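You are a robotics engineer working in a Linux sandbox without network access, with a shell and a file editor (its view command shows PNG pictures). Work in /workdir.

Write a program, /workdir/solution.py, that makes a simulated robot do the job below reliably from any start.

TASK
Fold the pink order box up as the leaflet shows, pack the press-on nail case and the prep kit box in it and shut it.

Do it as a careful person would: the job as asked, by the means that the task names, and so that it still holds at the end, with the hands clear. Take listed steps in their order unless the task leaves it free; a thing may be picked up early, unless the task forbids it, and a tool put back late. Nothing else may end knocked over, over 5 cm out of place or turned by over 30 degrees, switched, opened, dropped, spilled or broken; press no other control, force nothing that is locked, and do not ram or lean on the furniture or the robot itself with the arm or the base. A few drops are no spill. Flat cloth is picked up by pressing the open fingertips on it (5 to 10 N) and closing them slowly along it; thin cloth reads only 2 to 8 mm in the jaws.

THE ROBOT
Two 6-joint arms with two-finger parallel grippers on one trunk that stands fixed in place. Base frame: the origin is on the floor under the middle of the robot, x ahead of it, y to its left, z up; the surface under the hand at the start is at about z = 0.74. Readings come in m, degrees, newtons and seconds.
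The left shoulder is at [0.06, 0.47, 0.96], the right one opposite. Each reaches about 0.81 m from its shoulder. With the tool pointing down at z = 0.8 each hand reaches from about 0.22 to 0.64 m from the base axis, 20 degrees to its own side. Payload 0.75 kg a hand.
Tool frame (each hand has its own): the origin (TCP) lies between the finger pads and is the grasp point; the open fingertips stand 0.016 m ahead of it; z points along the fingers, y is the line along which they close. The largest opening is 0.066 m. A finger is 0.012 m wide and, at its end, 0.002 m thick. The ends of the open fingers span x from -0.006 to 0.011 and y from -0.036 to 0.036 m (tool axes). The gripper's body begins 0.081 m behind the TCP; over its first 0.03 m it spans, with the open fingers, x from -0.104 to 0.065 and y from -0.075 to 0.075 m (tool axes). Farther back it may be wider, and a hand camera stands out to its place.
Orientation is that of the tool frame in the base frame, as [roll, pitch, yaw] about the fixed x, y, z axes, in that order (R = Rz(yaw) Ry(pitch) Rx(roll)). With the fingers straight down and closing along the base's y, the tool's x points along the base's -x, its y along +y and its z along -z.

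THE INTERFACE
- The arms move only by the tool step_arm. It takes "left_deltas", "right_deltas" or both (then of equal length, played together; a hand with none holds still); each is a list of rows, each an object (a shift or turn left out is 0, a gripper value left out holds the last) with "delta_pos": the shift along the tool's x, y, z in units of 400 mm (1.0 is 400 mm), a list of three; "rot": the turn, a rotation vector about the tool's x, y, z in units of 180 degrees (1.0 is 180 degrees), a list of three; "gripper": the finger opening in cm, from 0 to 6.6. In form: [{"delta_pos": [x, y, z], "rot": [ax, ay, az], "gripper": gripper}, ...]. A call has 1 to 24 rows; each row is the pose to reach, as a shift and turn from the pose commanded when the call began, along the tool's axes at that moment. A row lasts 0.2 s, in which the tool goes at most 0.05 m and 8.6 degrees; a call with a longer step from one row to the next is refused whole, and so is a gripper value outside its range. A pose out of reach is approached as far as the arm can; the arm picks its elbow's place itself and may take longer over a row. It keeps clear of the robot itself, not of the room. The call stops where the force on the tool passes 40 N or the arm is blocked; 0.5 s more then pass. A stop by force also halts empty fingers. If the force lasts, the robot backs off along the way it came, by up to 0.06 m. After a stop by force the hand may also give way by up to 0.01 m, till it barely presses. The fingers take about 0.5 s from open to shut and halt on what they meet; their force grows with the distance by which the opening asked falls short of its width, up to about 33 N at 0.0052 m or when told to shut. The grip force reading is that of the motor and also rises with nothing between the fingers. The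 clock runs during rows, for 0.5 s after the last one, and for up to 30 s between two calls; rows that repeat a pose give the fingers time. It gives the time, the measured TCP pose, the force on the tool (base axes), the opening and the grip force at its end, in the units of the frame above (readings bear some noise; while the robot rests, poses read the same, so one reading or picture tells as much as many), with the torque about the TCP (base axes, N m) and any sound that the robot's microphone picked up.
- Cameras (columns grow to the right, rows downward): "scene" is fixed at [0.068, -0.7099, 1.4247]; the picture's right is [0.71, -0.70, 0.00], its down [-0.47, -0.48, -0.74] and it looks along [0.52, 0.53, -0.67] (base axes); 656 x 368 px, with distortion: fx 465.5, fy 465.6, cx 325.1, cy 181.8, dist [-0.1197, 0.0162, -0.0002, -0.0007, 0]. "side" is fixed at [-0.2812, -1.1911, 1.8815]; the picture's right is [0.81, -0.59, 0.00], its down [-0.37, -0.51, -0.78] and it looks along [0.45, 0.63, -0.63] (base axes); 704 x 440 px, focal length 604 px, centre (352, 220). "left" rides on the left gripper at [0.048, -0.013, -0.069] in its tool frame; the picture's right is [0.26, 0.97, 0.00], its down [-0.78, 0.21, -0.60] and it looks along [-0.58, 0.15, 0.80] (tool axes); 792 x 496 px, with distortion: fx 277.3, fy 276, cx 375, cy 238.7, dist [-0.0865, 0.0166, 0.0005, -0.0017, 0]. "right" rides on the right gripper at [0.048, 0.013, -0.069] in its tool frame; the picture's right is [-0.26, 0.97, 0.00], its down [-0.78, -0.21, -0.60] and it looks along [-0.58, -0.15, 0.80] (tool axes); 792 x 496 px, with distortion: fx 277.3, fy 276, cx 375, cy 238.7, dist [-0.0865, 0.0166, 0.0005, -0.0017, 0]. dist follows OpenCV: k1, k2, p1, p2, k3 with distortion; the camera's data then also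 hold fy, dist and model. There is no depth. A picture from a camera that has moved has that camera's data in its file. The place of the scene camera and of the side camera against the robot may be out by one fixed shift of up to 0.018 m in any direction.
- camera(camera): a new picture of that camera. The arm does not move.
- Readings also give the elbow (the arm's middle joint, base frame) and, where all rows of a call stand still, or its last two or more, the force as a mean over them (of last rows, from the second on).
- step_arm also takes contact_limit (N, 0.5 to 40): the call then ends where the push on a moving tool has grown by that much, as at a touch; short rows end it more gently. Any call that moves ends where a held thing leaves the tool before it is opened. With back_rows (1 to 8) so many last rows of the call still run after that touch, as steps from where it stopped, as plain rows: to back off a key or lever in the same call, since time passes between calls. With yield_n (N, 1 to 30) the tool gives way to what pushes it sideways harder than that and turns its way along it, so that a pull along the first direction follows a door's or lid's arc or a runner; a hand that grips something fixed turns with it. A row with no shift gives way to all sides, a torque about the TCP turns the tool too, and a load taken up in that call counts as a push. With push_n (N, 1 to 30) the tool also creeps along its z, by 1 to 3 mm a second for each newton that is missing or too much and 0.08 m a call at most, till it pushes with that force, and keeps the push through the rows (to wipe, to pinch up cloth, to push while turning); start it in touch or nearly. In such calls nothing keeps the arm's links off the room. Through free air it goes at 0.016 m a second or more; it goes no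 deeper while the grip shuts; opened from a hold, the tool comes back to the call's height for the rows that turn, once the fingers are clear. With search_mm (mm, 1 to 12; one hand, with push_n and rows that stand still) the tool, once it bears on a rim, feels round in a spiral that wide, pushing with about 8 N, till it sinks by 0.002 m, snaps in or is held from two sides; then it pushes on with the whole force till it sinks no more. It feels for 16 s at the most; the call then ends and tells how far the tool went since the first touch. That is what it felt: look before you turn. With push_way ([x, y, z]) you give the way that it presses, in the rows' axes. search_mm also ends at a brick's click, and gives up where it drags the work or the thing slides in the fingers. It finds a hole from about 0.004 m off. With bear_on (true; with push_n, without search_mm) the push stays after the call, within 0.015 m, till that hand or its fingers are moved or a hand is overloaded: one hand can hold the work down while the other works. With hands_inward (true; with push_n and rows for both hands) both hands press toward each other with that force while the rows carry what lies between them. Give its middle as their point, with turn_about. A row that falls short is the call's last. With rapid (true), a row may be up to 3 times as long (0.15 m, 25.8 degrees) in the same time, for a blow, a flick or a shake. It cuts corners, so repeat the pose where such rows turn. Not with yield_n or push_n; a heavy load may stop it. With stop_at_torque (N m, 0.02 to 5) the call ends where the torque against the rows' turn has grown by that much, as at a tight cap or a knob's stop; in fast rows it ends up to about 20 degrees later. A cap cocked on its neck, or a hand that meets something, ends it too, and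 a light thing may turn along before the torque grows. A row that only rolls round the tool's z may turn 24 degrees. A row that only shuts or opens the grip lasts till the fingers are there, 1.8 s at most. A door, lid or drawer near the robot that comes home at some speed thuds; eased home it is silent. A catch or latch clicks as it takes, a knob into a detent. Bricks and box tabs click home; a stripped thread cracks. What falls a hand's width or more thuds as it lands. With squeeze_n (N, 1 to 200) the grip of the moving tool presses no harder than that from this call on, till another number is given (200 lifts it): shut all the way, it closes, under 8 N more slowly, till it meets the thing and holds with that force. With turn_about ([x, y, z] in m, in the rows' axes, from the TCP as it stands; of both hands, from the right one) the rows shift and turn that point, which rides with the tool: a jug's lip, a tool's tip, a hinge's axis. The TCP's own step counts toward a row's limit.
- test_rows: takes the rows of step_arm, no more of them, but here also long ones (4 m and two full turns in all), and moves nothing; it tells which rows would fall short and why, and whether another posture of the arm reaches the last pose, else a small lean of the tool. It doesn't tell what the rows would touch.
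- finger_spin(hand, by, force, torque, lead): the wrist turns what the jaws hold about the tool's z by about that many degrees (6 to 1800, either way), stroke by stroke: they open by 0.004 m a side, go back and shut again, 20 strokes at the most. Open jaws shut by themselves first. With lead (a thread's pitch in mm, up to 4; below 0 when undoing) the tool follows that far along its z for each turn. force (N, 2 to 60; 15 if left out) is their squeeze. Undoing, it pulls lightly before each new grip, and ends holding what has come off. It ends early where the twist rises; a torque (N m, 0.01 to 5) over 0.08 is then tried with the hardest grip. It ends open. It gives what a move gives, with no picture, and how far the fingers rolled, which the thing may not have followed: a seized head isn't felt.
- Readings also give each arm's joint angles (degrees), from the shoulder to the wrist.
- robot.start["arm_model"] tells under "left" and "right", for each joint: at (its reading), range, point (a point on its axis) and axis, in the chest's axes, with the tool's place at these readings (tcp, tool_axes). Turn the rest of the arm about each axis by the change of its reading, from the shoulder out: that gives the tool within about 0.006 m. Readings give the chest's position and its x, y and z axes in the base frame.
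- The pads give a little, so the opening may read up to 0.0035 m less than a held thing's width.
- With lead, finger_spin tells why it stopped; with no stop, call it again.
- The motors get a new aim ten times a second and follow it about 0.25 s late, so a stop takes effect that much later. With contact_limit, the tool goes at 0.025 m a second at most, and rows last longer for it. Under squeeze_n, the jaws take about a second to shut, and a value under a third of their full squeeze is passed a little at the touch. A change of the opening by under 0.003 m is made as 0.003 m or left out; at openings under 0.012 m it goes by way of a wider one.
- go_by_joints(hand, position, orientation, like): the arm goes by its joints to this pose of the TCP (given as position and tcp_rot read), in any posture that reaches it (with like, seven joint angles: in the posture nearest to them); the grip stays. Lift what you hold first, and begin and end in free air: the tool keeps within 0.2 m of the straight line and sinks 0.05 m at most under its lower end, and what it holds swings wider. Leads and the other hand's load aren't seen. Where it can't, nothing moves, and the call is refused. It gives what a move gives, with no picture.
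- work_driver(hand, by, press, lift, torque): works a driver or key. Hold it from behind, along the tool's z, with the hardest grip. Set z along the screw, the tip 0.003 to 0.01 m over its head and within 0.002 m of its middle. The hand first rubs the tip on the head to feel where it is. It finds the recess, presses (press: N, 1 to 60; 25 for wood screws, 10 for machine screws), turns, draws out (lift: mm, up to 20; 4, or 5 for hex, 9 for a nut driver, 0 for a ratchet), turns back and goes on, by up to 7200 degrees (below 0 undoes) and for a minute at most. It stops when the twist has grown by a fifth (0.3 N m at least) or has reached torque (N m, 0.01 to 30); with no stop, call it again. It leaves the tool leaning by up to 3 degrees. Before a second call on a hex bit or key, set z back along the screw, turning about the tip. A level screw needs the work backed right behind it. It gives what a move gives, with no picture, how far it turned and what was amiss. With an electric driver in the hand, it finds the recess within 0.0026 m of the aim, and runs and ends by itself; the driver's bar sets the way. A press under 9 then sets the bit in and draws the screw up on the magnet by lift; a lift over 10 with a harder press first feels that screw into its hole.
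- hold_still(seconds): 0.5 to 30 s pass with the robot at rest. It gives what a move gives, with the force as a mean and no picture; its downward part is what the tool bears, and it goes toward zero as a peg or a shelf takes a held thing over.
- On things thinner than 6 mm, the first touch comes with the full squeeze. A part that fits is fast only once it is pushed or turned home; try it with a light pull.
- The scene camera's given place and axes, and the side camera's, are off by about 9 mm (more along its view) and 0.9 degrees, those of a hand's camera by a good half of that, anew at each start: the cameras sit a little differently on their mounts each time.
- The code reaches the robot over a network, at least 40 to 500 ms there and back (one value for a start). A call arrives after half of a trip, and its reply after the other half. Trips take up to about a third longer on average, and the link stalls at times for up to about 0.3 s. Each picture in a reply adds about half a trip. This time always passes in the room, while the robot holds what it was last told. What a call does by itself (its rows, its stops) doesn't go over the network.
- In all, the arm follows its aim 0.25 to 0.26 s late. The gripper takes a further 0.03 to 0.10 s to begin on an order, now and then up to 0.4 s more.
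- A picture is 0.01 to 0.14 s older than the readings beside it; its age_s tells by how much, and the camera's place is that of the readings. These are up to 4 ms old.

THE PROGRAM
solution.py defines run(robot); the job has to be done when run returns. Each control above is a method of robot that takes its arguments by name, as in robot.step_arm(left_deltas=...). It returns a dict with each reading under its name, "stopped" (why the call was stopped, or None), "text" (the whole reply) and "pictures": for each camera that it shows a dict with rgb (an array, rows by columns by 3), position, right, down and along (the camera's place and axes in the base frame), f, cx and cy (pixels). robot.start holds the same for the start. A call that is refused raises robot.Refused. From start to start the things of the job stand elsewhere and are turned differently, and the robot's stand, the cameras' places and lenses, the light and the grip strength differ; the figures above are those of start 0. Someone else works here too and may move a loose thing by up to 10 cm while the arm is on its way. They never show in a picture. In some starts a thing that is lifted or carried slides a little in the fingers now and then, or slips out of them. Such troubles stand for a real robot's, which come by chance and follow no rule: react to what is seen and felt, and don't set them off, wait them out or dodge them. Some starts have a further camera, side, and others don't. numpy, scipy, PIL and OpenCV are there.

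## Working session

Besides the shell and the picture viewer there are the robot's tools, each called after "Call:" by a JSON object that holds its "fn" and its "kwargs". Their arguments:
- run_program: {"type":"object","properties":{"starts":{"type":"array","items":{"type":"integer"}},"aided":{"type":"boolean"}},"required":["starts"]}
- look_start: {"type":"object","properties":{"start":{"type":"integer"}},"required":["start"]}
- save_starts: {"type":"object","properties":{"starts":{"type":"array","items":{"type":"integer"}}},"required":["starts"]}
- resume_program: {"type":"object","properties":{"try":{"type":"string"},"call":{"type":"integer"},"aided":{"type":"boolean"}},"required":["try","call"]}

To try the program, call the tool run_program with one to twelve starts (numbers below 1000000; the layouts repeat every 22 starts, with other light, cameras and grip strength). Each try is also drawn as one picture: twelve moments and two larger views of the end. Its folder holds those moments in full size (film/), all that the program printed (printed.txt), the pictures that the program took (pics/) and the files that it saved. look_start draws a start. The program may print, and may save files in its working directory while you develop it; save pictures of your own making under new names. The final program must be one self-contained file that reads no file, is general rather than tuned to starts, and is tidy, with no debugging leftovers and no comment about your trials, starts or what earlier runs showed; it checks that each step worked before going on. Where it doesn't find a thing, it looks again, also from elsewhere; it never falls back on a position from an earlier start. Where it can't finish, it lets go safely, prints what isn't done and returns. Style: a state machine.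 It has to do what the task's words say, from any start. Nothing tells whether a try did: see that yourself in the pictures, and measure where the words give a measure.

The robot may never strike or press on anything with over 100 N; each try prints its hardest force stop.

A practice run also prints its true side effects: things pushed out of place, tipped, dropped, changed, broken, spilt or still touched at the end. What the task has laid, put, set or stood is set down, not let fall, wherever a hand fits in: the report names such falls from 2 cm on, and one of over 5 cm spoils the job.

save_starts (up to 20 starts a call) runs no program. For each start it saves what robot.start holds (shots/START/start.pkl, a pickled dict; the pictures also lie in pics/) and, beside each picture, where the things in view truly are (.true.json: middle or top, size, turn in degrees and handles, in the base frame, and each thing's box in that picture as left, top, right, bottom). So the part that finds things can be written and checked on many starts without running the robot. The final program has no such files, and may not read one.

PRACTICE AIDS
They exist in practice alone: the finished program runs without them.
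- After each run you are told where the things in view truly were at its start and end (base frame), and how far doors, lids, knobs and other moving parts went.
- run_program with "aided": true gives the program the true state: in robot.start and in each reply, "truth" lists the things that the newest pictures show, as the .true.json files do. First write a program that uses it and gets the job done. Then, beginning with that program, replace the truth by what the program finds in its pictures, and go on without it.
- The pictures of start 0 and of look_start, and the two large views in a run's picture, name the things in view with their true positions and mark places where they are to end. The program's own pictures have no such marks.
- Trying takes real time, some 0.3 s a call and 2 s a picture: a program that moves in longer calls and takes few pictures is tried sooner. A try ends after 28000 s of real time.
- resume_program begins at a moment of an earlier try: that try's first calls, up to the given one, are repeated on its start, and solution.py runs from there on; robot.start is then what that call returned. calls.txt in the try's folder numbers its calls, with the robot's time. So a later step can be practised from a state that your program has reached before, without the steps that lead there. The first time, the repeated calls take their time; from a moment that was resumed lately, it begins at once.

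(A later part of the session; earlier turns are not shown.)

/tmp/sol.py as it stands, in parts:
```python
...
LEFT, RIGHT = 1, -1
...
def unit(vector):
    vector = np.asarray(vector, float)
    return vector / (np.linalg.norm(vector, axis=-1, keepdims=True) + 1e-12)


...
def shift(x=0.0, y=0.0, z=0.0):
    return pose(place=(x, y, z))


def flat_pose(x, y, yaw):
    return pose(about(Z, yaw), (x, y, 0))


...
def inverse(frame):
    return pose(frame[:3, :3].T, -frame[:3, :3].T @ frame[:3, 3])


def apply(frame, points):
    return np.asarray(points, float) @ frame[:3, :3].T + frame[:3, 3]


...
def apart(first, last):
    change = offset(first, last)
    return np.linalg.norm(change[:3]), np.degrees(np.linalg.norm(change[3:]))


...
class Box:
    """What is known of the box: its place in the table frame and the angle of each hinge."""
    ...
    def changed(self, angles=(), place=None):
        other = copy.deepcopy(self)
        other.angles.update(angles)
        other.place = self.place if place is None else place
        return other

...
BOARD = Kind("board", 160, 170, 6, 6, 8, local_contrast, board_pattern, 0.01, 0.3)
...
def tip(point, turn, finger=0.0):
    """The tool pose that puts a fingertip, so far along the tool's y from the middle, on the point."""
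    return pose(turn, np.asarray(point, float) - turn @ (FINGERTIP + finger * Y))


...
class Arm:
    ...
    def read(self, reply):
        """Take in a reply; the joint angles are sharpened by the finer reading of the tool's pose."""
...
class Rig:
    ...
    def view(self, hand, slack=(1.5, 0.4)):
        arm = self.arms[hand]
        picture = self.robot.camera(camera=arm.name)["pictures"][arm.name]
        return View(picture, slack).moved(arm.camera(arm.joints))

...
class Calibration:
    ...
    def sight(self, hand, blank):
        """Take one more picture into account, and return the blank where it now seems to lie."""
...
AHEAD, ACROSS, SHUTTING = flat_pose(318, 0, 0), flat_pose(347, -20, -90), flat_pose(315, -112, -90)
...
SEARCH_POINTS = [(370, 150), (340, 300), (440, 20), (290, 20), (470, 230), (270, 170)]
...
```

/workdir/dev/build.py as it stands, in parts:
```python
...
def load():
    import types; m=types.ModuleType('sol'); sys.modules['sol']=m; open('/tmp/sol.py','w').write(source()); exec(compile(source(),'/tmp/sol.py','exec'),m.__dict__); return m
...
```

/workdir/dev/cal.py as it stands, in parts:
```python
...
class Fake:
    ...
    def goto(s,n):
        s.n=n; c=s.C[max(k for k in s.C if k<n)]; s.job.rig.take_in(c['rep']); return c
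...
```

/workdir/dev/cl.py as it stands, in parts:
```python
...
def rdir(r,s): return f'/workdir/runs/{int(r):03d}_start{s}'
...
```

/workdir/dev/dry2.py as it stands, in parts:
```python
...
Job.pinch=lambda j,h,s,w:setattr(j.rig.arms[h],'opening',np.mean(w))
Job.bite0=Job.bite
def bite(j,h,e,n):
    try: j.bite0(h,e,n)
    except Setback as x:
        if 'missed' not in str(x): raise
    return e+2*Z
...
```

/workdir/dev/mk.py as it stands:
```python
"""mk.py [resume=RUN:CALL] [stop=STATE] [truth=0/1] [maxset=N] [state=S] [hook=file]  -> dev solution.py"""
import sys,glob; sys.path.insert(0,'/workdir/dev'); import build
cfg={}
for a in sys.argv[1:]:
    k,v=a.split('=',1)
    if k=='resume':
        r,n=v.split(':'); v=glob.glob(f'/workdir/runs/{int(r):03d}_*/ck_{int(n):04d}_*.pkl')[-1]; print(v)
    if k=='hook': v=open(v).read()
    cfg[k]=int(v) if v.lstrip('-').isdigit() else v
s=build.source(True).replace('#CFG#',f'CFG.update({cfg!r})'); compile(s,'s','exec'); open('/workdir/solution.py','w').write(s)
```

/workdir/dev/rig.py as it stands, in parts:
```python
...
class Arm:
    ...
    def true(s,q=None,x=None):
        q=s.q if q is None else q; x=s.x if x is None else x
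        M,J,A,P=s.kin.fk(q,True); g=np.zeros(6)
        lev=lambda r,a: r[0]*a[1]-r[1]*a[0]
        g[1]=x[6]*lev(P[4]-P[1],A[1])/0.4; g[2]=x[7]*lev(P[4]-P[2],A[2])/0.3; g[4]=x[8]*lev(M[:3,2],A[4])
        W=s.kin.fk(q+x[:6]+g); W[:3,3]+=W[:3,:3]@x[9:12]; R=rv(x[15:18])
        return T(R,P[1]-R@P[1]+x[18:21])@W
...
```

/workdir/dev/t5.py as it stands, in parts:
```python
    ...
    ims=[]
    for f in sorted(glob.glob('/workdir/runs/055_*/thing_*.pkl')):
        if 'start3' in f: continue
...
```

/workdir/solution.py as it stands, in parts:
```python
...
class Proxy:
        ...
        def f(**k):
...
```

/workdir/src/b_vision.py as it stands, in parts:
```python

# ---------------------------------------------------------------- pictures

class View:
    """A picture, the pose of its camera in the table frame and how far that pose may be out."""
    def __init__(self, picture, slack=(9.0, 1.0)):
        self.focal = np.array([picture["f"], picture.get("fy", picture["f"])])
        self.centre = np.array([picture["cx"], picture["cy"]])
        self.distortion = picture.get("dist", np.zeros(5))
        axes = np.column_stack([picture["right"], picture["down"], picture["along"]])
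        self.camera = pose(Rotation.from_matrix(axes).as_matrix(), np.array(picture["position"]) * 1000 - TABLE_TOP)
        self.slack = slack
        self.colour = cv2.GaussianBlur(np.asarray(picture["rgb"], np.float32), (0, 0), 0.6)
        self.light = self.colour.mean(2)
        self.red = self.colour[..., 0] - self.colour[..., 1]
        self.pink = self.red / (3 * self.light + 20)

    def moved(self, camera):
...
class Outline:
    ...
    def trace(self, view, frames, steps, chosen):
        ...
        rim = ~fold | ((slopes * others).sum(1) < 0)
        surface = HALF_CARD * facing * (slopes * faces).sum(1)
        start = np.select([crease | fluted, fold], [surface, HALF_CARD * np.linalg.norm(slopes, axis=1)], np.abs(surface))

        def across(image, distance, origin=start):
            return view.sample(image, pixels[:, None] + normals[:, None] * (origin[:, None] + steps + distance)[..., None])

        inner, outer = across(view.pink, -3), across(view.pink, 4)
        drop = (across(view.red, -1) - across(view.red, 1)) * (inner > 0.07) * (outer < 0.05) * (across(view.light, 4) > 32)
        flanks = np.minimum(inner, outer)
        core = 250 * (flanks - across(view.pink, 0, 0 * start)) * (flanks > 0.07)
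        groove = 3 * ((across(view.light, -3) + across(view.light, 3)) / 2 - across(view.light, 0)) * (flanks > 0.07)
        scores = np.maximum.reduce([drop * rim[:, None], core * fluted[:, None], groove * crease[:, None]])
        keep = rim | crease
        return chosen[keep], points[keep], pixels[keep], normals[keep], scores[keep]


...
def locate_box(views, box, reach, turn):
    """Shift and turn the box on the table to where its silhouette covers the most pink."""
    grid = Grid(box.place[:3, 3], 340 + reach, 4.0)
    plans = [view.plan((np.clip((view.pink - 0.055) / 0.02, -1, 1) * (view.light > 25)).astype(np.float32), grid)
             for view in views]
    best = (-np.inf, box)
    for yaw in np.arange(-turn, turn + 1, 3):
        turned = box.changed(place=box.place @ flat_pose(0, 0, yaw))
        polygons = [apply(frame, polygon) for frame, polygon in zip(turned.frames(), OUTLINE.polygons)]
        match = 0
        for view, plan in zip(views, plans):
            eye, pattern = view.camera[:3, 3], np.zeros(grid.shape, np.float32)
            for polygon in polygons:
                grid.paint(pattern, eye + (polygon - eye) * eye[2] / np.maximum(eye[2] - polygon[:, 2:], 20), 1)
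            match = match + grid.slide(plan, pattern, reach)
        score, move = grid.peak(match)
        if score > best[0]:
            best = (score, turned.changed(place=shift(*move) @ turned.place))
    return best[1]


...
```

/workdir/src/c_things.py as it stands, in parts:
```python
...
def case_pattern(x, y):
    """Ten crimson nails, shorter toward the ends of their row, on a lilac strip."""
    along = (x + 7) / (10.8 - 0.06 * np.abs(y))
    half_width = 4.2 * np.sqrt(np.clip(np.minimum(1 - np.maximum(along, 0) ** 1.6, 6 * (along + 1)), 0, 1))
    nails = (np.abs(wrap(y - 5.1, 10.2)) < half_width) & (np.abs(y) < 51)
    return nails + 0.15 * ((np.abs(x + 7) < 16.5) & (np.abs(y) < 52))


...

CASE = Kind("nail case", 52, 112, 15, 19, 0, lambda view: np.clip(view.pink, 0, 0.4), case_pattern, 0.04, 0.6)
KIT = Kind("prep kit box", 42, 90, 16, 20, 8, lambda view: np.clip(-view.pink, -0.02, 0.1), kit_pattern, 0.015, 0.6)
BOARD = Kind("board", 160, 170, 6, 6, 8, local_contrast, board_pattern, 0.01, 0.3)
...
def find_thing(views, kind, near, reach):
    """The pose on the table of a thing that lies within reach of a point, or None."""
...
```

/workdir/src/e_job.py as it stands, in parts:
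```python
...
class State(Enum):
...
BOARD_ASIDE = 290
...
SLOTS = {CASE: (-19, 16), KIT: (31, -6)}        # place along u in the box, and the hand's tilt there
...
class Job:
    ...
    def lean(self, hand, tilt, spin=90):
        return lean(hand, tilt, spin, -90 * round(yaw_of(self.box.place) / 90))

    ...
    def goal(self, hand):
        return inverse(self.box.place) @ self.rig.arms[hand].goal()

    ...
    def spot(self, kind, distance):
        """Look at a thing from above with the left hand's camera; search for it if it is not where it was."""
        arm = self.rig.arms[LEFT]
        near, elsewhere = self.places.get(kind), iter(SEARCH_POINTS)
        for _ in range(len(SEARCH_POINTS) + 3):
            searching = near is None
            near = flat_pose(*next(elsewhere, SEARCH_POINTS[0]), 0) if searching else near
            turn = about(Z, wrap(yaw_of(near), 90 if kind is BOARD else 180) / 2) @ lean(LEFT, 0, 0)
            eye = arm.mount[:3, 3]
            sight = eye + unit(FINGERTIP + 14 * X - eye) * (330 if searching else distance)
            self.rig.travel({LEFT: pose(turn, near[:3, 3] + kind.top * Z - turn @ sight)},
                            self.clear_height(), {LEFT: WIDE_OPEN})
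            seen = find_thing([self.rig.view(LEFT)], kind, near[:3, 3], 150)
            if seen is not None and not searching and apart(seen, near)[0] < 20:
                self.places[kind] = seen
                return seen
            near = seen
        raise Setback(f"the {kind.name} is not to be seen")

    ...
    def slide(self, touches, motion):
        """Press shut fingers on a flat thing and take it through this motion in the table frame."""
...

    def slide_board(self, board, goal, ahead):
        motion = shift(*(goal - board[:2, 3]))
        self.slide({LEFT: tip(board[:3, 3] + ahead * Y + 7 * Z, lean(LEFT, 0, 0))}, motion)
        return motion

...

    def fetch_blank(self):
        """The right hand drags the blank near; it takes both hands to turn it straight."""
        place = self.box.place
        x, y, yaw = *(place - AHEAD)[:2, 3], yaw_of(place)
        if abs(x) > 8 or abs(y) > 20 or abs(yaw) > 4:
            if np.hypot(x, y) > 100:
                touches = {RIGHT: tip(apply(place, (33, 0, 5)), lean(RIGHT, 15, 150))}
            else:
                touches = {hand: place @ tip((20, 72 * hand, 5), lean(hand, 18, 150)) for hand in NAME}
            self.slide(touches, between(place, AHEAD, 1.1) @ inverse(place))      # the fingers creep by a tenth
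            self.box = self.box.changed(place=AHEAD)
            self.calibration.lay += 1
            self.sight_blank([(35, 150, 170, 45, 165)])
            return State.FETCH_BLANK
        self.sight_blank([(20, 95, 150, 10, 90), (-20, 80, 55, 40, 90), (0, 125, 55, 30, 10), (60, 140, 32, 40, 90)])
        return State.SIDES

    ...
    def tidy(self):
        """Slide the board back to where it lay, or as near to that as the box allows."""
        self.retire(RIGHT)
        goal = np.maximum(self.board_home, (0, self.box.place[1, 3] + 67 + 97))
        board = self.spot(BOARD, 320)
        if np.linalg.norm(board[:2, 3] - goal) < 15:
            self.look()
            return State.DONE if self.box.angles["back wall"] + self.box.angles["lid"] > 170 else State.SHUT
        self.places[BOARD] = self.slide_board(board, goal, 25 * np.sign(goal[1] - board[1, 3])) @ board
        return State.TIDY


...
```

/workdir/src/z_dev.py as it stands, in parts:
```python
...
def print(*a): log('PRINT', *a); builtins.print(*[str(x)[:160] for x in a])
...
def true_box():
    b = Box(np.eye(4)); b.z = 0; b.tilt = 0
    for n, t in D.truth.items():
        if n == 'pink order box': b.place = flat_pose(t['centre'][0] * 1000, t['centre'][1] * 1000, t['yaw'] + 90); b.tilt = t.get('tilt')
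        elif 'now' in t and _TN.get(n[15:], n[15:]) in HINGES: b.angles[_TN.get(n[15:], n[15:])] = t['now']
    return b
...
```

```bash
cd /workdir; python3 - <<'E'
p='src/b_vision.py'; s=open(p).read()
s=s.replace('''        self.red = self.colour[..., 0] - self.colour[..., 1]
        self.pink = self.red / (3 * self.light + 20)
''','''        self.magenta = self.colour @ np.float32([1, -2, 1])     # a warm or cold cast hardly changes it
        self.pink = 3 * self.magenta / (np.minimum(self.light, 130) + 30)      # about 1 on the card, 0 on the table
''')
s=s.replace('''        drop = (across(view.red, -1) - across(view.red, 1)) * (inner > 0.07) * (outer < 0.05) * (across(view.light, 4) > 32)
        flanks = np.minimum(inner, outer)
        core = 250 * (flanks - across(view.pink, 0, 0 * start)) * (flanks > 0.07)
        groove = 3 * ((across(view.light, -3) + across(view.light, 3)) / 2 - across(view.light, 0)) * (flanks > 0.07)
''','''        off_card = (inner > 0.45) & (outer < 0.45) & (across(view.light, 4) > 32)
        drop = (across(view.magenta, -1) - across(view.magenta, 1)) * off_card
        flanks = np.minimum(inner, outer)
        core = 30 * (flanks - across(view.pink, 0, 0 * start)) * (flanks > 0.45)
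        groove = 3 * ((across(view.light, -3) + across(view.light, 3)) / 2 - across(view.light, 0)) * (flanks > 0.45)
''')
s=s.replace("(view.pink - 0.055) / 0.02","(view.pink - 0.4) / 0.2")
open(p,'w').write(s)
p='src/c_things.py'; s=open(p).read()
s=s.replace("np.clip(view.pink, 0, 0.4), case_pattern, 0.04","np.clip(view.pink, 0, 4), case_pattern, 0.4").replace("np.clip(-view.pink, -0.02, 0.1), kit_pattern, 0.015","np.clip(-view.pink, -0.2, 1.2), kit_pattern, 0.2").replace("nails + 0.15 *","nails + 0.25 *")
open(p,'w').write(s)
E
cd dev; cat > t4.py <<'E'
from cal import *
for d in sorted(glob.glob('/workdir/runs/055_*'))+[rdir(54,16)]:
    F=Fake(d); cal=F.job.calibration; st=pickle.load(open(f'/workdir/shots/{d.split("start")[1]}/start.pkl','rb'))
    b=locate_box([View(p) for p in st['pictures'].values()],F.job.box,260,30); rs=sol.resect; o=[]
    def r2(v,b):
        t=time.time(); f=rs(v,b); o.append('None' if f is None else f'{f.share:.2f}'+f'/{time.time()-t:.0f}s'*(time.time()-t>.5)); return f
    sol.resect=r2; last=None
    for n,h,lay in F.sights:
        c=F.goto(n)
        if last is not None and apart(last,c['box'][0])[0]>3: cal.lay+=1; b=b.changed(place=AHEAD)
        last=c['box'][0]; b=cal.sight(h,b)
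    print(d[-7:],' '.join(o),b.place[:2,3],c['box'][0][:2,3]); sol.resect=rs
E
python3 t4.py; cat > t7.py <<'E'
from cal import *
E=[];o={CASE:[],KIT:[]}
for S in range(22):
    st=pickle.load(open(f'/workdir/shots/{S}/start.pkl','rb')); V=[View(p) for p in st['pictures'].values()]
    T={t['name']:t for c in st['pictures'] for t in json.load(open(f'/workdir/shots/{S}/pics/000_{c}.true.json'))['things']}; tb=true_box(T.values())
    E.append(apart(locate_box(V,Box(flat_pose(380,-100,0)),260,30).place,tb.place))
    for k,n in((CASE,'press-on nail case'),(KIT,'prep kit box')):
        p=find_thing(V,k,np.array(SEARCH_POINTS[0]),220); o[k].append(-1 if p is None else int(np.linalg.norm(p[:2,3]-np.array(T[n]['centre'][:2])*1000)))
print(np.max(E,0),np.mean(E,0)); print(o[CASE]); print(o[KIT])
E
python3 t7.py
```

```text
_start0 0.85 0.85 0.86 0.83 0.82 0.79 0.88 0.83 0.88 0.89 0.89 0.89 0.90 0.90 0.90 0.88 [322.8  -1.7] [322.   1.]
start12 0.77/3s 0.84 0.82 0.82 0.71/3s 0.72/3s 0.84 0.85 0.84 0.85 0.66/3s 0.72/2s 0.76/2s 0.77/2s [317.6   3.4] [322.   4.]
start19 0.80 0.77/3s 0.84 0.82 0.76/3s 0.75/3s 0.78 0.73/3s 0.87 0.80 0.93 0.86 0.83 0.66/3s 0.90 0.76/3s [319.3  -5.5] [322.  -7.]
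_start3 0.91 0.84/1s 0.83 0.87 [ 336.9 -110.6] [ 338. -107.]
_start7 0.77/3s 0.85 0.81 0.84 0.76/3s 0.78/3s 0.75/3s 0.78 0.87 0.88 0.89 0.90 0.75/3s 0.77/3s 0.86 0.86 [322.4  -1.8] [323.  -3.]
start16 0.88 0.87 0.87 0.84 0.86 0.85 0.88 0.86 0.91 0.89 0.88 0.95 0.87 0.90 [322.  -10.4] [320. -13.]
[26.5  6. ] [11.8  1.6]
[17, 5, 24, 10, 40, 14, 20, 14, 2, 16, 13, 19, 21, 21, 14, 5, 20, 26, 18, 8, 12, 8]
[15, 3, 19, 3, 3, 11, 25, 12, 9, 12, 12, 12, 8, 19, 13, 5, 47, 10, 16, 2, 11, 9]
```

```bash
cd /workdir; python3 - <<'E'
p='src/e_job.py'; s=open(p).read()
s=s.replace('''            seen = find_thing([self.rig.view(LEFT)], kind, near[:3, 3], 150)
            if seen is not None and not searching and apart(seen, near)[0] < 20:
                self.places[kind] = seen
                return seen
''','''            views = [self.rig.view(LEFT)]
            seen = find_thing(views, kind, near[:3, 3], 150)
            if seen is not None and not searching and apart(seen, near)[0] < 20:
                self.places[kind] = seen
                for thing in set(SLOTS) - self.packed if kind is BOARD else ():
                    self.places[thing] = find_thing(views, thing, seen[:3, 3], 160)
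                return seen
''')
a=s.index('    def slide_board'); b=s.index('    def fetch_blank')
s=s[:a]+'''    def slide_board(self, goal):
        """Slide the board by the spot that is farthest from its rim and from what lies on it."""
        board = self.places[BOARD]
        things = {kind: self.places[kind] for kind in set(SLOTS) - self.packed if self.places[kind] is not None}
        spots = np.array([(x, y, 7) for x in range(-68, 69, 4) for y in range(-68, 69, 4)], float)
        room = 82 - np.abs(spots[:, :2]).max(1)
        spots = apply(board, spots)
        for kind, place in things.items():
            beyond = np.abs(apply(inverse(place), spots)[:, :2]) - np.array([kind.width, kind.length]) / 2
            room = np.minimum(room, np.linalg.norm(np.maximum(beyond, 0), axis=1) - 8)
        motion = shift(*(goal - board[:2, 3]))
        leading = (spots - board[:3, 3]) @ unit(motion[:3, 3])
        self.slide({LEFT: tip(spots[np.argmax(np.minimum(room, 40) + 0.03 * leading)], lean(LEFT, 0, 0))}, motion)
        self.places.update({kind: motion @ place for kind, place in {**things, BOARD: board}.items()})

    def clear_table(self):
        board = self.spot(BOARD, 320)
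        if self.board_home is None:
            self.box = self.calibration.sight(LEFT, self.box)
            board = self.spot(BOARD, 320)
            self.board_home = board[:2, 3]
        if board[1, 3] > BOARD_ASIDE - 20:
            return State.FETCH_BLANK
        self.slide_board((board[0, 3], BOARD_ASIDE + 5))
        return State.CLEAR_TABLE

'''+s[b:]
s=s.replace('''        self.places[BOARD] = self.slide_board(board, goal, 25 * np.sign(goal[1] - board[1, 3])) @ board
''','''        self.slide_board(goal)
''')
open(p,'w').write(s)
E
cd dev; sed -i 's/^Job.bite0=Job.bite/Job.bite0=Job.bite/; s/def bite(j,h,e,n):/def bite(j,h,e,n,p):/; s/j.bite0(h,e,n)/j.bite0(h,e,n,p)/' dry2.py; ONLY="TIDY CLEAR_TABLE" python3 dry2.py 0 2>&1 | tail -5; cd ..; python3 dev/mk.py maxset=5
```

```text
The box is folded, packed and shut.
{'SURVEY': 14, 'CLEAR_TABLE': 28, 'FETCH_BLANK': 54, 'SIDES': 162, 'EARS': 155, 'FRONT_WALL': 57, 'INNER_WALL': 53, 'BACK_WALL': 58, 'WINGS': 124, 'PACK': 51, 'SHUT': 107, 'TIDY': 43} 906
```

```bash
cd /workdir; ls runs | tail -3; grep -n "CFG.update" solution.py | cut -c1-200; grep -c "def slide_board(self, goal)" solution.py
```

```text
055_start19
055_start3
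055_start7
1595:CFG.update({'maxset': 5})
1
```

Call:
{"fn": "run_program", "kwargs": {"starts": [16,0,7,3,12,10], "aided": true}}

```text
start 16: the program ran to its end; ended at 1045 s after 344 calls; force stops 5, the hardest at 48 N; side effects: order box front is still touched; picture: runs/056_start16/film.png
truly, at the start (base frame, m): pink order box middle [0.321, -0.055, 0.741], turned -88.0 degrees; press-on nail case middle [0.287, 0.24, 0.754], turned -87.0 degrees; pink order box inside top [0.323, -0.055, 0.743], turned -88.0 degrees; prep kit box middle [0.361, 0.24, 0.754], turned -95.0 degrees; pink order box back wall middle [0.416, -0.052, 0.741], turned to -0.0 degrees (shut 90.0, open 0.0); pink order box right side middle [0.325, -0.17, 0.741], turned to -0.0 degrees (shut 90.0, open 0.0); pink order box right back ear middle [0.417, -0.167, 0.741], turned to 0.0 degrees (shut 90.0, open 0.0); pink order box front wall middle [0.226, -0.058, 0.741], turned to -0.0 degrees (shut 90.0, open 0.0); pink order box right front ear middle [0.232, -0.173, 0.741], turned to -0.0 degrees (shut 90.0, open 0.0); pink order box left side middle [0.317, 0.06, 0.741], turned to -0.0 degrees (shut 90.0, open 0.0); pink order box wall top middle [0.194, -0.059, 0.741], turned to -0.0 degrees (shut 90.0, open 0.0); pink order box left back ear middle [0.41, 0.063, 0.741], turned to 0.0 degrees (shut 90.0, open 0.0); pink order box lid middle [0.506, -0.049, 0.741], turned to -0.0 degrees (shut 90.0, open 0.0); pink order box inner wall middle [0.162, -0.06, 0.741], turned to -0.0 degrees (shut 90.0, open 0.0); pink order box left front ear middle [0.225, 0.057, 0.741], turned to -0.0 degrees (shut 90.0, open 0.0); pink order box right lid wing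 middle [0.512, -0.152, 0.741], turned to 0.0 degrees (shut 90.0, open 0.0)
truly, at the end (base frame, m): pink order box middle [0.333, -0.018, 0.741], turned -94.0 degrees; press-on nail case middle [0.301, -0.012, 0.751], turned -94.0 degrees; pink order box inside top [0.334, -0.018, 0.743], turned -94.0 degrees; prep kit box middle [0.363, -0.017, 0.751], turned -93.0 degrees; pink order box front wall middle [0.266, -0.013, 0.77], turned to 89.5 degrees (shut 90.0, open 0.0); pink order box inner wall middle [0.273, -0.014, 0.77], turned to 89.3 degrees (shut 90.0, open 0.0); pink order box wall top middle [0.269, -0.013, 0.799], turned to 90.0 degrees (shut 90.0, open 0.0); pink order box left front ear middle [0.273, 0.044, 0.77], turned to 89.6 degrees (shut 90.0, open 0.0); pink order box right front ear middle [0.266, -0.071, 0.77], turned to 89.6 degrees (shut 90.0, open 0.0); pink order box left side middle [0.338, 0.069, 0.77], turned to 89.7 degrees (shut 90.0, open 0.0); pink order box right side middle [0.327, -0.104, 0.77], turned to 89.7 degrees (shut 90.0, open 0.0); pink order box left back ear middle [0.402, 0.035, 0.77], turned to 85.2 degrees (shut 90.0, open 0.0); pink order box right back ear middle [0.394, -0.079, 0.77], turned to 85.1 degrees (shut 90.0, open 0.0); pink order box back wall middle [0.427, -0.024, 0.748], turned to 13.4 degrees (shut 90.0, open 0.0); pink order box lid middle [0.515, -0.03, 0.768], turned to -0.8 degrees (shut 90.0, open 0.0); pink order box left lid wing middle [0.518, 0.051, 0.789], turned to 93.8 degrees (shut 90.0, open 0.0)
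truly, parts that move: pink order box back wall turns from 90 (shut) to 0 (open) degrees: -0 at the start, -1.4 to 90.4 on the way, 13.4 at the end; pink order box right side turns from 90 (shut) to 0 (open) degrees: -0 at the start, -0 to 147.8 on the way, 89.7 at the end; pink order box right back ear turns from 90 (shut) to 0 (open) degrees: 0 at the start, -31.8 to 145.6 on the way, 85.1 at the end; pink order box front wall turns from 90 (shut) to 0 (open) degrees: -0 at the start, -0.4 to 90.5 on the way, 89.5 at the end; pink order box right front ear turns from 90 (shut) to 0 (open) degrees: -0 at the start, -31.9 to 146.3 on the way, 89.6 at the end; pink order box left side turns from 90 (shut) to 0 (open) degrees: -0 at the start, -0 to 151.5 on the way, 89.7 at the end; pink order box wall top turns from 90 (shut) to 0 (open) degrees: -0 at the start, -0.4 to 97.7 on the way, 90 at the end; pink order box left back ear turns from 90 (shut) to 0 (open) degrees: 0 at the start, -46.9 to 145.7 on the way, 85.2 at the end
Setback while trying to shut the lid: stopped in row 7 (left hand): the force on the tool passed its limit at 48 N (the readings are from after the stop); the c
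Setback while trying to shut the lid: stopped in row 7 (left hand): the force on the tool passed its limit at 46 N (the readings are from after the stop); the c
Setback while trying to shut the lid: stopped in row 7 (left hand): the force on the tool passed its limit at 48 N (the readings are from after the stop); the c
Setback while trying to shut the lid: stopped in row 7 (left hand): the force on the tool passed its limit at 45 N (the readings are from after the stop); the c
Setback while trying to shut the lid: stopped in row 7 (left hand): the force on the tool passed its limit at 46 N (the readings are from after the stop); the c
Setback while trying to shut the lid: the left hand holds 0.0 mm

start 0: the program ran to its end; ended at 1099 s after 357 calls; force stops 6, the hardest at 47 N; side effects: order board was pushed out of place; order box roll is still touched; picture: runs/056_start0/film.png
truly, at the start (base frame, m): pink order box middle [0.44, -0.261, 0.741], turned -95.0 degrees; press-on nail case middle [0.387, 0.04, 0.754], turned -87.0 degrees; pink order box inside top [0.441, -0.261, 0.743], turned -95.0 degrees; prep kit box middle [0.461, 0.04, 0.754], turned -95.0 degrees; order board middle [0.425, 0.04, 0.743], turned -90.0 degrees; pink order box left front ear middle [0.357, -0.138, 0.741], turned to -0.0 degrees (shut 90.0, open 0.0); pink order box wall top middle [0.313, -0.25, 0.741], turned to -0.0 degrees (shut 90.0, open 0.0); pink order box front wall middle [0.345, -0.253, 0.741], turned to -0.0 degrees (shut 90.0, open 0.0); pink order box inner wall middle [0.282, -0.247, 0.741], turned to -0.0 degrees (shut 90.0, open 0.0); pink order box left side middle [0.45, -0.146, 0.741], turned to -0.0 degrees (shut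 90.0, open 0.0); pink order box right front ear middle [0.338, -0.367, 0.741], turned to -0.0 degrees (shut 90.0, open 0.0); pink order box right side middle [0.43, -0.376, 0.741], turned to -0.0 degrees (shut 90.0, open 0.0); pink order box left back ear middle [0.542, -0.154, 0.741], turned to 0.0 degrees (shut 90.0, open 0.0); pink order box back wall middle [0.535, -0.269, 0.741], turned to -0.0 degrees (shut 90.0, open 0.0); pink order box right back ear middle [0.522, -0.383, 0.741], turned to 0.0 degrees (shut 90.0, open 0.0); pink order box lid middle [0.624, -0.277, 0.741], turned to -0.0 degrees (shut 90.0, open 0.0)
truly, at the end (base frame, m): pink order box middle [0.33, -0.03, 0.741], turned -89.0 degrees; press-on nail case middle [0.305, -0.026, 0.751], turned -88.0 degrees; pink order box inside top [0.332, -0.03, 0.743], turned -89.0 degrees; prep kit box middle [0.362, -0.026, 0.751], turned -89.0 degrees; pink order box wall top middle [0.268, -0.031, 0.798], turned to 90.4 degrees (shut 90.0, open 0.0); pink order box front wall middle [0.264, -0.032, 0.77], turned to 90.4 degrees (shut 90.0, open 0.0); pink order box inner wall middle [0.271, -0.031, 0.77], turned to 88.8 degrees (shut 90.0, open 0.0); pink order box left front ear middle [0.266, 0.026, 0.77], turned to 90.0 degrees (shut 90.0, open 0.0); pink order box right front ear middle [0.269, -0.089, 0.77], turned to 90.0 degrees (shut 90.0, open 0.0); pink order box left side middle [0.328, 0.057, 0.77], turned to 89.3 degrees (shut 90.0, open 0.0); pink order box right side middle [0.332, -0.117, 0.77], turned to 89.3 degrees (shut 90.0, open 0.0); pink order box left back ear middle [0.396, 0.029, 0.77], turned to 83.2 degrees (shut 90.0, open 0.0); pink order box right back ear middle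 [0.398, -0.086, 0.77], turned to 83.4 degrees (shut 90.0, open 0.0); pink order box back wall middle [0.425, -0.028, 0.748], turned to 13.6 degrees (shut 90.0, open 0.0); pink order box lid middle [0.513, -0.026, 0.769], turned to -0.8 degrees (shut 90.0, open 0.0); pink order box left lid wing middle [0.509, 0.056, 0.79], turned to 90.5 degrees (shut 90.0, open 0.0)
truly, parts that move: pink order box left front ear turns from 90 (shut) to 0 (open) degrees: -0 at the start, -26.7 to 144.8 on the way, 90 at the end; pink order box wall top turns from 90 (shut) to 0 (open) degrees: -0 at the start, -0.2 to 97.9 on the way, 90.4 at the end; pink order box front wall turns from 90 (shut) to 0 (open) degrees: -0 at the start, -0.5 to 90.5 on the way, 90.4 at the end; pink order box inner wall turns from 90 (shut) to 0 (open) degrees: -0 at the start, -1.1 to 109.6 on the way, 88.8 at the end; pink order box left side turns from 90 (shut) to 0 (open) degrees: -0 at the start, -0 to 145.9 on the way, 89.3 at the end; pink order box right front ear turns from 90 (shut) to 0 (open) degrees: -0 at the start, -27.9 to 146.2 on the way, 90 at the end; pink order box right side turns from 90 (shut) to 0 (open) degrees: -0 at the start, -0 to 146.7 on the way, 89.3 at the end; pink order box left back ear turns from 90 (shut) to 0 (open) degrees: 0 at the start, -26.7 to 142.2 on the way, 83.2 at the end
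Setback while trying to shut the lid: stopped in row 9 (left hand): the force on the tool passed its limit at 46 N (the readings are from after the stop); the c
Setback while trying to shut the lid: stopped in row 7 (left hand): the force on the tool passed its limit at 47 N (the readings are from after the stop); the c
Setback while trying to shut the lid: stopped in row 6 (left hand): the force on the tool passed its limit at 40 N (the readings are from after the stop); the c
Setback while trying to shut the lid: stopped in row 7 (left hand): the force on the tool passed its limit at 45 N (the readings are from after the stop); the c
Setback while trying to shut the lid: stopped in row 7 (left hand): the force on the tool passed its limit at 44 N (the readings are from after the stop); the c
Setback while trying to shut the lid: stopped in row 7 (left hand): the force on the tool passed its limit at 45 N (the readings are from after the stop); the c

start 7: the program ran to its end; ended at 1125 s after 338 calls; force stops 6, the hardest at 47 N; side effects: order board was pushed out of place; order box roll is still touched; picture: runs/056_start7/film.png
truly, at the start (base frame, m): pink order box middle [0.401, -0.261, 0.741], turned -86.0 degrees; press-on nail case middle [0.337, 0.04, 0.754], turned -87.0 degrees; pink order box inside top [0.403, -0.261, 0.743], turned -86.0 degrees; prep kit box middle [0.411, 0.04, 0.754], turned -95.0 degrees; order board middle [0.375, 0.04, 0.743], turned -90.0 degrees; pink order box right side middle [0.409, -0.376, 0.741], turned to -0.0 degrees (shut 90.0, open 0.0); pink order box right back ear middle [0.501, -0.37, 0.741], turned to 0.0 degrees (shut 90.0, open 0.0); pink order box left side middle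 [0.394, -0.146, 0.741], turned to -0.0 degrees (shut 90.0, open 0.0); pink order box left front ear middle [0.302, -0.152, 0.741], turned to -0.0 degrees (shut 90.0, open 0.0); pink order box right front ear middle [0.316, -0.382, 0.741], turned to -0.0 degrees (shut 90.0, open 0.0); pink order box back wall middle [0.497, -0.255, 0.741], turned to -0.0 degrees (shut 90.0, open 0.0); pink order box right lid wing middle [0.596, -0.352, 0.741], turned to 0.0 degrees (shut 90.0, open 0.0); pink order box left back ear middle [0.487, -0.14, 0.741], turned to 0.0 degrees (shut 90.0, open 0.0); pink order box front wall middle [0.306, -0.267, 0.741], turned to -0.0 degrees (shut 90.0, open 0.0); pink order box lid middle [0.586, -0.249, 0.741], turned to -0.0 degrees (shut 90.0, open 0.0); pink order box wall top middle [0.275, -0.269, 0.741], turned to -0.0 degrees (shut 90.0, open 0.0)
truly, at the end (base frame, m): pink order box middle [0.325, -0.019, 0.741], turned -90.0 degrees; press-on nail case middle [0.295, -0.018, 0.751], turned -88.0 degrees; pink order box inside top [0.326, -0.019, 0.743], turned -90.0 degrees; prep kit box middle [0.359, -0.017, 0.751], turned -89.0 degrees; pink order box wall top middle [0.262, -0.02, 0.798], turned to 90.8 degrees (shut 90.0, open 0.0); pink order box front wall middle [0.258, -0.02, 0.77], turned to 90.2 degrees (shut 90.0, open 0.0); pink order box inner wall middle [0.265, -0.02, 0.77], turned to 88.5 degrees (shut 90.0, open 0.0); pink order box left front ear middle [0.261, 0.038, 0.77], turned to 89.8 degrees (shut 90.0, open 0.0); pink order box right front ear middle [0.261, -0.077, 0.77], turned to 89.8 degrees (shut 90.0, open 0.0); pink order box left side middle [0.324, 0.067, 0.77], turned to 89.7 degrees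 (shut 90.0, open 0.0); pink order box right side middle [0.325, -0.106, 0.77], turned to 89.4 degrees (shut 90.0, open 0.0); pink order box left back ear middle [0.39, 0.038, 0.77], turned to 84.6 degrees (shut 90.0, open 0.0); pink order box right back ear middle [0.391, -0.077, 0.77], turned to 84.5 degrees (shut 90.0, open 0.0); pink order box back wall middle [0.419, -0.019, 0.748], turned to 13.1 degrees (shut 90.0, open 0.0); pink order box lid middle [0.507, -0.019, 0.768], turned to -0.5 degrees (shut 90.0, open 0.0); pink order box left lid wing middle [0.505, 0.062, 0.789], turned to 94.2 degrees (shut 90.0, open 0.0)
truly, parts that move: pink order box right side turns from 90 (shut) to 0 (open) degrees: -0 at the start, -0 to 147.6 on the way, 89.4 at the end; pink order box right back ear turns from 90 (shut) to 0 (open) degrees: 0 at the start, -30.9 to 144.5 on the way, 84.5 at the end; pink order box left side turns from 90 (shut) to 0 (open) degrees: -0 at the start, -0 to 147.1 on the way, 89.7 at the end; pink order box left front ear turns from 90 (shut) to 0 (open) degrees: -0 at the start, -28.8 to 145.6 on the way, 89.8 at the end; pink order box right front ear turns from 90 (shut) to 0 (open) degrees: -0 at the start, -30.9 to 146.2 on the way, 89.8 at the end; pink order box back wall turns from 90 (shut) to 0 (open) degrees: -0 at the start, -1.4 to 90.4 on the way, 13.1 at the end; pink order box right lid wing turns from 90 (shut) to 0 (open) degrees: 0 at the start, 0 to 153.6 on the way, 92.1 at the end; pink order box left back ear turns from 90 (shut) to 0 (open) degrees: 0 at the start, -28.7 to 144.5 on the way, 84.6 at the end
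Setback while trying to shut the lid: stopped in row 7 (left hand): the force on the tool passed its limit at 47 N (the readings are from after the stop); the c
Setback while trying to shut the lid: stopped in row 6 (left hand): the force on the tool passed its limit at 40 N (the readings are from after the stop); the c
Setback while trying to shut the lid: stopped in row 6 (left hand): the force on the tool passed its limit at 40 N (the readings are from after the stop); the c
Setback while trying to shut the lid: stopped in row 7 (left hand): the force on the tool passed its limit at 43 N (the readings are from after the stop); the c
Setback while trying to shut the lid: stopped in row 7 (left hand): the force on the tool passed its limit at 40 N (the readings are from after the stop); the c
Setback while trying to shut the lid: stopped in row 8 (left hand): the force on the tool passed its limit at 46 N (the readings are from after the stop); the c

start 3: the program ran to its end; ended at 1040 s after 323 calls; force stops 4, the hardest at 48 N; side effects: order board was pushed out of place; picture: runs/056_start3/film.png
truly, at the start (base frame, m): pink order box middle [0.338, -0.107, 0.741], turned -92.0 degrees; press-on nail case middle [0.287, 0.19, 0.754], turned -87.0 degrees; pink order box inside top [0.34, -0.107, 0.743], turned -92.0 degrees; prep kit box middle [0.361, 0.19, 0.754], turned -95.0 degrees; pink order box right back ear middle [0.427, -0.225, 0.741], turned to 0.0 degrees (shut 90.0, open 0.0); pink order box right side middle [0.335, -0.222, 0.741], turned to -0.0 degrees (shut 90.0, open 0.0); pink order box back wall middle [0.434, -0.11, 0.741], turned to -0.0 degrees (shut 90.0, open 0.0); order board middle [0.325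, 0.19, 0.743], turned -90.0 degrees; pink order box right lid wing middle [0.523, -0.216, 0.741], turned to 0.0 degrees (shut 90.0, open 0.0); pink order box lid middle [0.524, -0.113, 0.741], turned to -0.0 degrees (shut 90.0, open 0.0); pink order box right front ear middle [0.242, -0.219, 0.741], turned to -0.0 degrees (shut 90.0, open 0.0); pink order box front wall middle [0.243, -0.104, 0.741], turned to -0.0 degrees (shut 90.0, open 0.0); pink order box left side middle [0.342, 0.008, 0.741], turned to -0.0 degrees (shut 90.0, open 0.0); pink order box left back ear middle [0.434, 0.005, 0.741], turned to 0.0 degrees (shut 90.0, open 0.0); pink order box wall top middle [0.211, -0.103, 0.741], turned to -0.0 degrees (shut 90.0, open 0.0); pink order box left front ear middle [0.249, 0.011, 0.741], turned to -0.0 degrees (shut 90.0, open 0.0)
truly, at the end (base frame, m): pink order box middle [0.324, -0.023, 0.741], turned -93.0 degrees; press-on nail case middle [0.294, -0.022, 0.751], turned -91.0 degrees; pink order box inside top [0.326, -0.023, 0.743], turned -93.0 degrees; prep kit box middle [0.36, -0.025, 0.751], turned -92.0 degrees; pink order box wall top middle [0.261, -0.02, 0.798], turned to 93.6 degrees (shut 90.0, open 0.0); pink order box front wall middle [0.257, -0.02, 0.77], turned to 89.5 degrees (shut 90.0, open 0.0); pink order box inner wall middle [0.264, -0.02, 0.77], turned to 85.7 degrees (shut 90.0, open 0.0); pink order box left front ear middle [0.264, 0.037, 0.77], turned to 89.6 degrees (shut 90.0, open 0.0); pink order box right front ear middle [0.258, -0.077, 0.77], turned to 89.6 degrees (shut 90.0, open 0.0); pink order box left side middle [0.328, 0.063, 0.77], turned to 89.9 degrees (shut 90.0, open 0.0); pink order box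 right side middle [0.319, -0.11, 0.77], turned to 89.7 degrees (shut 90.0, open 0.0); pink order box left back ear middle [0.392, 0.03, 0.77], turned to 85.2 degrees (shut 90.0, open 0.0); pink order box right back ear middle [0.386, -0.084, 0.77], turned to 85.5 degrees (shut 90.0, open 0.0); pink order box back wall middle [0.418, -0.028, 0.748], turned to 13.2 degrees (shut 90.0, open 0.0); pink order box lid middle [0.506, -0.033, 0.768], turned to -0.4 degrees (shut 90.0, open 0.0); pink order box left lid wing middle [0.508, 0.048, 0.789], turned to 93.2 degrees (shut 90.0, open 0.0)
truly, parts that move: pink order box right back ear turns from 90 (shut) to 0 (open) degrees: 0 at the start, -27.9 to 146.1 on the way, 85.5 at the end; pink order box right side turns from 90 (shut) to 0 (open) degrees: -0 at the start, -0 to 146.6 on the way, 89.7 at the end; pink order box back wall turns from 90 (shut) to 0 (open) degrees: -0 at the start, -1.5 to 90.4 on the way, 13.2 at the end; pink order box right lid wing turns from 90 (shut) to 0 (open) degrees: 0 at the start, 0 to 153.9 on the way, 92.1 at the end; pink order box lid turns from 90 (shut) to 0 (open) degrees: -0 at the start, -0.4 to 11.3 on the way, -0.4 at the end; pink order box right front ear turns from 90 (shut) to 0 (open) degrees: -0 at the start, -27.9 to 147.1 on the way, 89.6 at the end; pink order box front wall turns from 90 (shut) to 0 (open) degrees: -0 at the start, -0.5 to 90.6 on the way, 89.5 at the end; pink order box left side turns from 90 (shut) to 0 (open) degrees: -0 at the start, -0 to 150.8 on the way, 89.9 at the end
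Setback while trying to shut the lid: stopped in row 7 (left hand): the force on the tool passed its limit at 48 N (the readings are from after the stop); the c
Setback while trying to shut the lid: stopped in row 7 (left hand): the force on the tool passed its limit at 46 N (the readings are from after the stop); the c
Setback while trying to shut the lid: stopped in row 7 (left hand): the force on the tool passed its limit at 47 N (the readings are from after the stop); the c
Setback while trying to shut the lid: stopped in row 7 (left hand): the force on the tool passed its limit at 46 N (the readings are from after the stop); the c
Setback while trying to shut the lid: the left hand holds 0.0 mm
Setback while trying to shut the lid: the left hand holds 0.0 mm

start 12: the program ran to its end; ended at 902 s after 295 calls; force stops 5, the hardest at 48 N; side effects: order board was pushed out of place; order box front is still touched; picture: runs/056_start12/film.png
truly, at the start (base frame, m): pink order box middle [0.358, -0.155, 0.741], turned -87.0 degrees; press-on nail case middle [0.287, 0.14, 0.754], turned -87.0 degrees; pink order box inside top [0.36, -0.155, 0.743], turned -87.0 degrees; prep kit box middle [0.361, 0.14, 0.754], turned -95.0 degrees; pink order box right side middle [0.363, -0.27, 0.741], turned to -0.0 degrees (shut 90.0, open 0.0); pink order box back wall middle [0.453, -0.151, 0.741], turned to -0.0 degrees (shut 90.0, open 0.0); pink order box right back ear middle [0.456, -0.266, 0.741], turned to 0.0 degrees (shut 90.0, open 0.0); pink order box front wall middle [0.263, -0.159, 0.741], turned to -0.0 degrees (shut 90.0, open 0.0); pink order box right front ear middle [0.271, -0.274, 0.741], turned to -0.0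 degrees (shut 90.0, open 0.0); pink order box wall top middle [0.231, -0.161, 0.741], turned to -0.0 degrees (shut 90.0, open 0.0); pink order box left side middle [0.353, -0.04, 0.741], turned to -0.0 degrees (shut 90.0, open 0.0); pink order box inner wall middle [0.2, -0.162, 0.741], turned to -0.0 degrees (shut 90.0, open 0.0); pink order box lid middle [0.543, -0.147, 0.741], turned to -0.0 degrees (shut 90.0, open 0.0); pink order box left back ear middle [0.446, -0.036, 0.741], turned to 0.0 degrees (shut 90.0, open 0.0); pink order box right lid wing middle [0.551, -0.249, 0.741], turned to 0.0 degrees (shut 90.0, open 0.0); order board middle [0.325, 0.14, 0.743], turned -90.0 degrees
truly, at the end (base frame, m): pink order box middle [0.343, -0.031, 0.741], turned -93.0 degrees; press-on nail case middle [0.316, -0.029, 0.751], turned -92.0 degrees; pink order box inside top [0.345, -0.031, 0.743], turned -93.0 degrees; prep kit box middle [0.376, -0.03, 0.751], turned -93.0 degrees; pink order box front wall middle [0.276, -0.027, 0.77], turned to 89.5 degrees (shut 90.0, open 0.0); pink order box left front ear middle [0.283, 0.03, 0.77], turned to 89.6 degrees (shut 90.0, open 0.0); pink order box inner wall middle [0.283, -0.028, 0.77], turned to 89.2 degrees (shut 90.0, open 0.0); pink order box wall top middle [0.28, -0.027, 0.799], turned to 90.1 degrees (shut 90.0, open 0.0); pink order box right front ear middle [0.276, -0.085, 0.77], turned to 89.6 degrees (shut 90.0, open 0.0); pink order box left side middle [0.348, 0.055, 0.77], turned to 89.3 degrees (shut 90.0, open 0.0); pink order box right side middle [0.338, -0.118, 0.77], turned to 89.3 degrees (shut 90.0, open 0.0); pink order box left back ear middle [0.413, 0.022, 0.77], turned to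 83.5 degrees (shut 90.0, open 0.0); pink order box right back ear middle [0.405, -0.093, 0.77], turned to 84.5 degrees (shut 90.0, open 0.0); pink order box back wall middle [0.437, -0.037, 0.748], turned to 13.0 degrees (shut 90.0, open 0.0); pink order box lid middle [0.525, -0.042, 0.768], turned to -0.7 degrees (shut 90.0, open 0.0); pink order box left lid wing middle [0.528, 0.039, 0.789], turned to 92.4 degrees (shut 90.0, open 0.0)
truly, parts that move: pink order box right side turns from 90 (shut) to 0 (open) degrees: -0 at the start, -0 to 146.7 on the way, 89.3 at the end; pink order box back wall turns from 90 (shut) to 0 (open) degrees: -0 at the start, -1.5 to 90.4 on the way, 13 at the end; pink order box right back ear turns from 90 (shut) to 0 (open) degrees: 0 at the start, -27.9 to 144.5 on the way, 84.5 at the end; pink order box front wall turns from 90 (shut) to 0 (open) degrees: -0 at the start, -0.1 to 90.5 on the way, 89.5 at the end; pink order box right front ear turns from 90 (shut) to 0 (open) degrees: -0 at the start, -27.9 to 146.6 on the way, 89.6 at the end; pink order box wall top turns from 90 (shut) to 0 (open) degrees: -0 at the start, -0.2 to 98.3 on the way, 90.1 at the end; pink order box left side turns from 90 (shut) to 0 (open) degrees: -0 at the start, -0 to 152.8 on the way, 89.3 at the end; pink order box inner wall turns from 90 (shut) to 0 (open) degrees: -0 at the start, -1.2 to 110.1 on the way, 89.2 at the end
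Setback while trying to shut the lid: stopped in row 9 (left hand): the force on the tool passed its limit at 48 N (the readings are from after the stop); the c
Setback while trying to shut the lid: stopped in row 7 (left hand): the force on the tool passed its limit at 46 N (the readings are from after the stop); the c
Setback while trying to shut the lid: stopped in row 6 (left hand): the force on the tool passed its limit at 40 N (the readings are from after the stop); the c
Setback while trying to shut the lid: stopped in row 8 (left hand): the force on the tool passed its limit at 45 N (the readings are from after the stop); the c
Setback while trying to shut the lid: stopped in row 3 (left hand): the force on the tool passed its limit at 45 N (the readings are from after the stop); the c
Setback while trying to shut the lid: the left hand holds 0.0 mm

start 10: the program ran to its end; ended at 955 s after 334 calls; force stops 0; side effects: order board was pushed out of place; order box is still touched; order box front is still touched; order box inner is still touched; order box back is still touched; picture: runs/056_start10/film.png
truly, at the start (base frame, m): pink order box middle [0.344, -0.152, 0.741], turned -89.0 degrees; press-on nail case middle [0.287, 0.14, 0.754], turned -87.0 degrees; pink order box inside top [0.346, -0.152, 0.743], turned -89.0 degrees; prep kit box middle [0.361, 0.14, 0.754], turned -95.0 degrees; pink order box right side middle [0.346, -0.267, 0.741], turned to -0.0 degrees (shut 90.0, open 0.0); pink order box back wall middle [0.439, -0.151, 0.741], turned to -0.0 degrees (shut 90.0, open 0.0); pink order box right back ear middle [0.438, -0.266, 0.741], turned to 0.0 degrees (shut 90.0, open 0.0); pink order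 box front wall middle [0.249, -0.154, 0.741], turned to -0.0 degrees (shut 90.0, open 0.0); pink order box right front ear middle [0.253, -0.269, 0.741], turned to -0.0 degrees (shut 90.0, open 0.0); pink order box wall top middle [0.217, -0.154, 0.741], turned to -0.0 degrees (shut 90.0, open 0.0); pink order box left side middle [0.342, -0.037, 0.741], turned to -0.0 degrees (shut 90.0, open 0.0); pink order box lid middle [0.529, -0.149, 0.741], turned to -0.0 degrees (shut 90.0, open 0.0); pink order box left back ear middle [0.435, -0.036, 0.741], turned to 0.0 degrees (shut 90.0, open 0.0); order board middle [0.325, 0.14, 0.743], turned -90.0 degrees; pink order box right lid wing middle [0.534, -0.252, 0.741], turned to 0.0 degrees (shut 90.0, open 0.0); pink order box inner wall middle [0.185, -0.155, 0.741], turned to -0.0 degrees (shut 90.0, open 0.0)
truly, at the end (base frame, m): pink order box middle [0.339, 0.022, 0.751], turned -178.0 degrees; press-on nail case middle [0.291, 0.28, 0.754], turned -85.0 degrees; pink order box inside top [0.339, 0.02, 0.752], turned -178.0 degrees; prep kit box middle [0.365, 0.283, 0.754], turned -93.0 degrees; pink order box front wall middle [0.336, 0.085, 0.787], turned to 89.8 degrees (shut 90.0, open 0.0); pink order box inner wall middle [0.337, 0.071, 0.793], turned to 123.7 degrees (shut 90.0, open 0.0); pink order box back wall middle [0.342, -0.073, 0.742], turned to 5.4 degrees (shut 90.0, open 0.0); pink order box wall top middle [0.336, 0.079, 0.818], turned to 37.7 degrees (shut 90.0, open 0.0); pink order box left front ear middle [0.394, 0.084, 0.787], turned to 89.6 degrees (shut 90.0, open 0.0); pink order box right front ear middle [0.279, 0.079, 0.787], turned to 89.6 degrees (shut 90.0, open 0.0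); pink order box lid middle [0.346, -0.163, 0.745], turned to 4.5 degrees (shut 90.0, open 0.0); pink order box left back ear middle [0.399, -0.045, 0.772], turned to 84.2 degrees (shut 90.0, open 0.0); pink order box right back ear middle [0.284, -0.05, 0.771], turned to 83.6 degrees (shut 90.0, open 0.0); pink order box left side middle [0.425, 0.022, 0.779], turned to 89.5 degrees (shut 90.0, open 0.0); pink order box right side middle [0.252, 0.015, 0.779], turned to 89.5 degrees (shut 90.0, open 0.0); pink order box left lid wing middle [0.449, -0.161, 0.745], turned to 0.1 degrees (shut 90.0, open 0.0)
truly, parts that move: pink order box right side turns from 90 (shut) to 0 (open) degrees: -0 at the start, -0 to 149.6 on the way, 89.5 at the end; pink order box back wall turns from 90 (shut) to 0 (open) degrees: -0 at the start, -0.9 to 11.7 on the way, 5.4 at the end; pink order box right back ear turns from 90 (shut) to 0 (open) degrees: 0 at the start, -39.7 to 144.5 on the way, 83.6 at the end; pink order box front wall turns from 90 (shut) to 0 (open) degrees: -0 at the start, -1.3 to 90.4 on the way, 89.8 at the end; pink order box right front ear turns from 90 (shut) to 0 (open) degrees: -0 at the start, -39.7 to 146.5 on the way, 89.6 at the end; pink order box wall top turns from 90 (shut) to 0 (open) degrees: -0 at the start, -0.5 to 97.7 on the way, 37.7 at the end; pink order box left side turns from 90 (shut) to 0 (open) degrees: -0 at the start, -0 to 150.2 on the way, 89.5 at the end; pink order box lid turns from 90 (shut) to 0 (open) degrees: -0 at the start, -0.1 to 18.5 on the way, 4.5 at the end
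Setback while trying to fold the ears in: the right hand holds 12.5 mm
Setback while trying to fold the inner wall down and lock it: the left hand holds 24.8 mm
Setback while trying to fold the inner wall down and lock it: the left hand holds 23.8 mm
Setback while trying to fold the inner wall down and lock it: the left hand holds 24.5 mm
Setback while trying to fold the inner wall down and lock it: the left hand holds 24.0 mm
Setback while trying to fold the inner wall down and lock it: the left hand holds 24.0 mm
```

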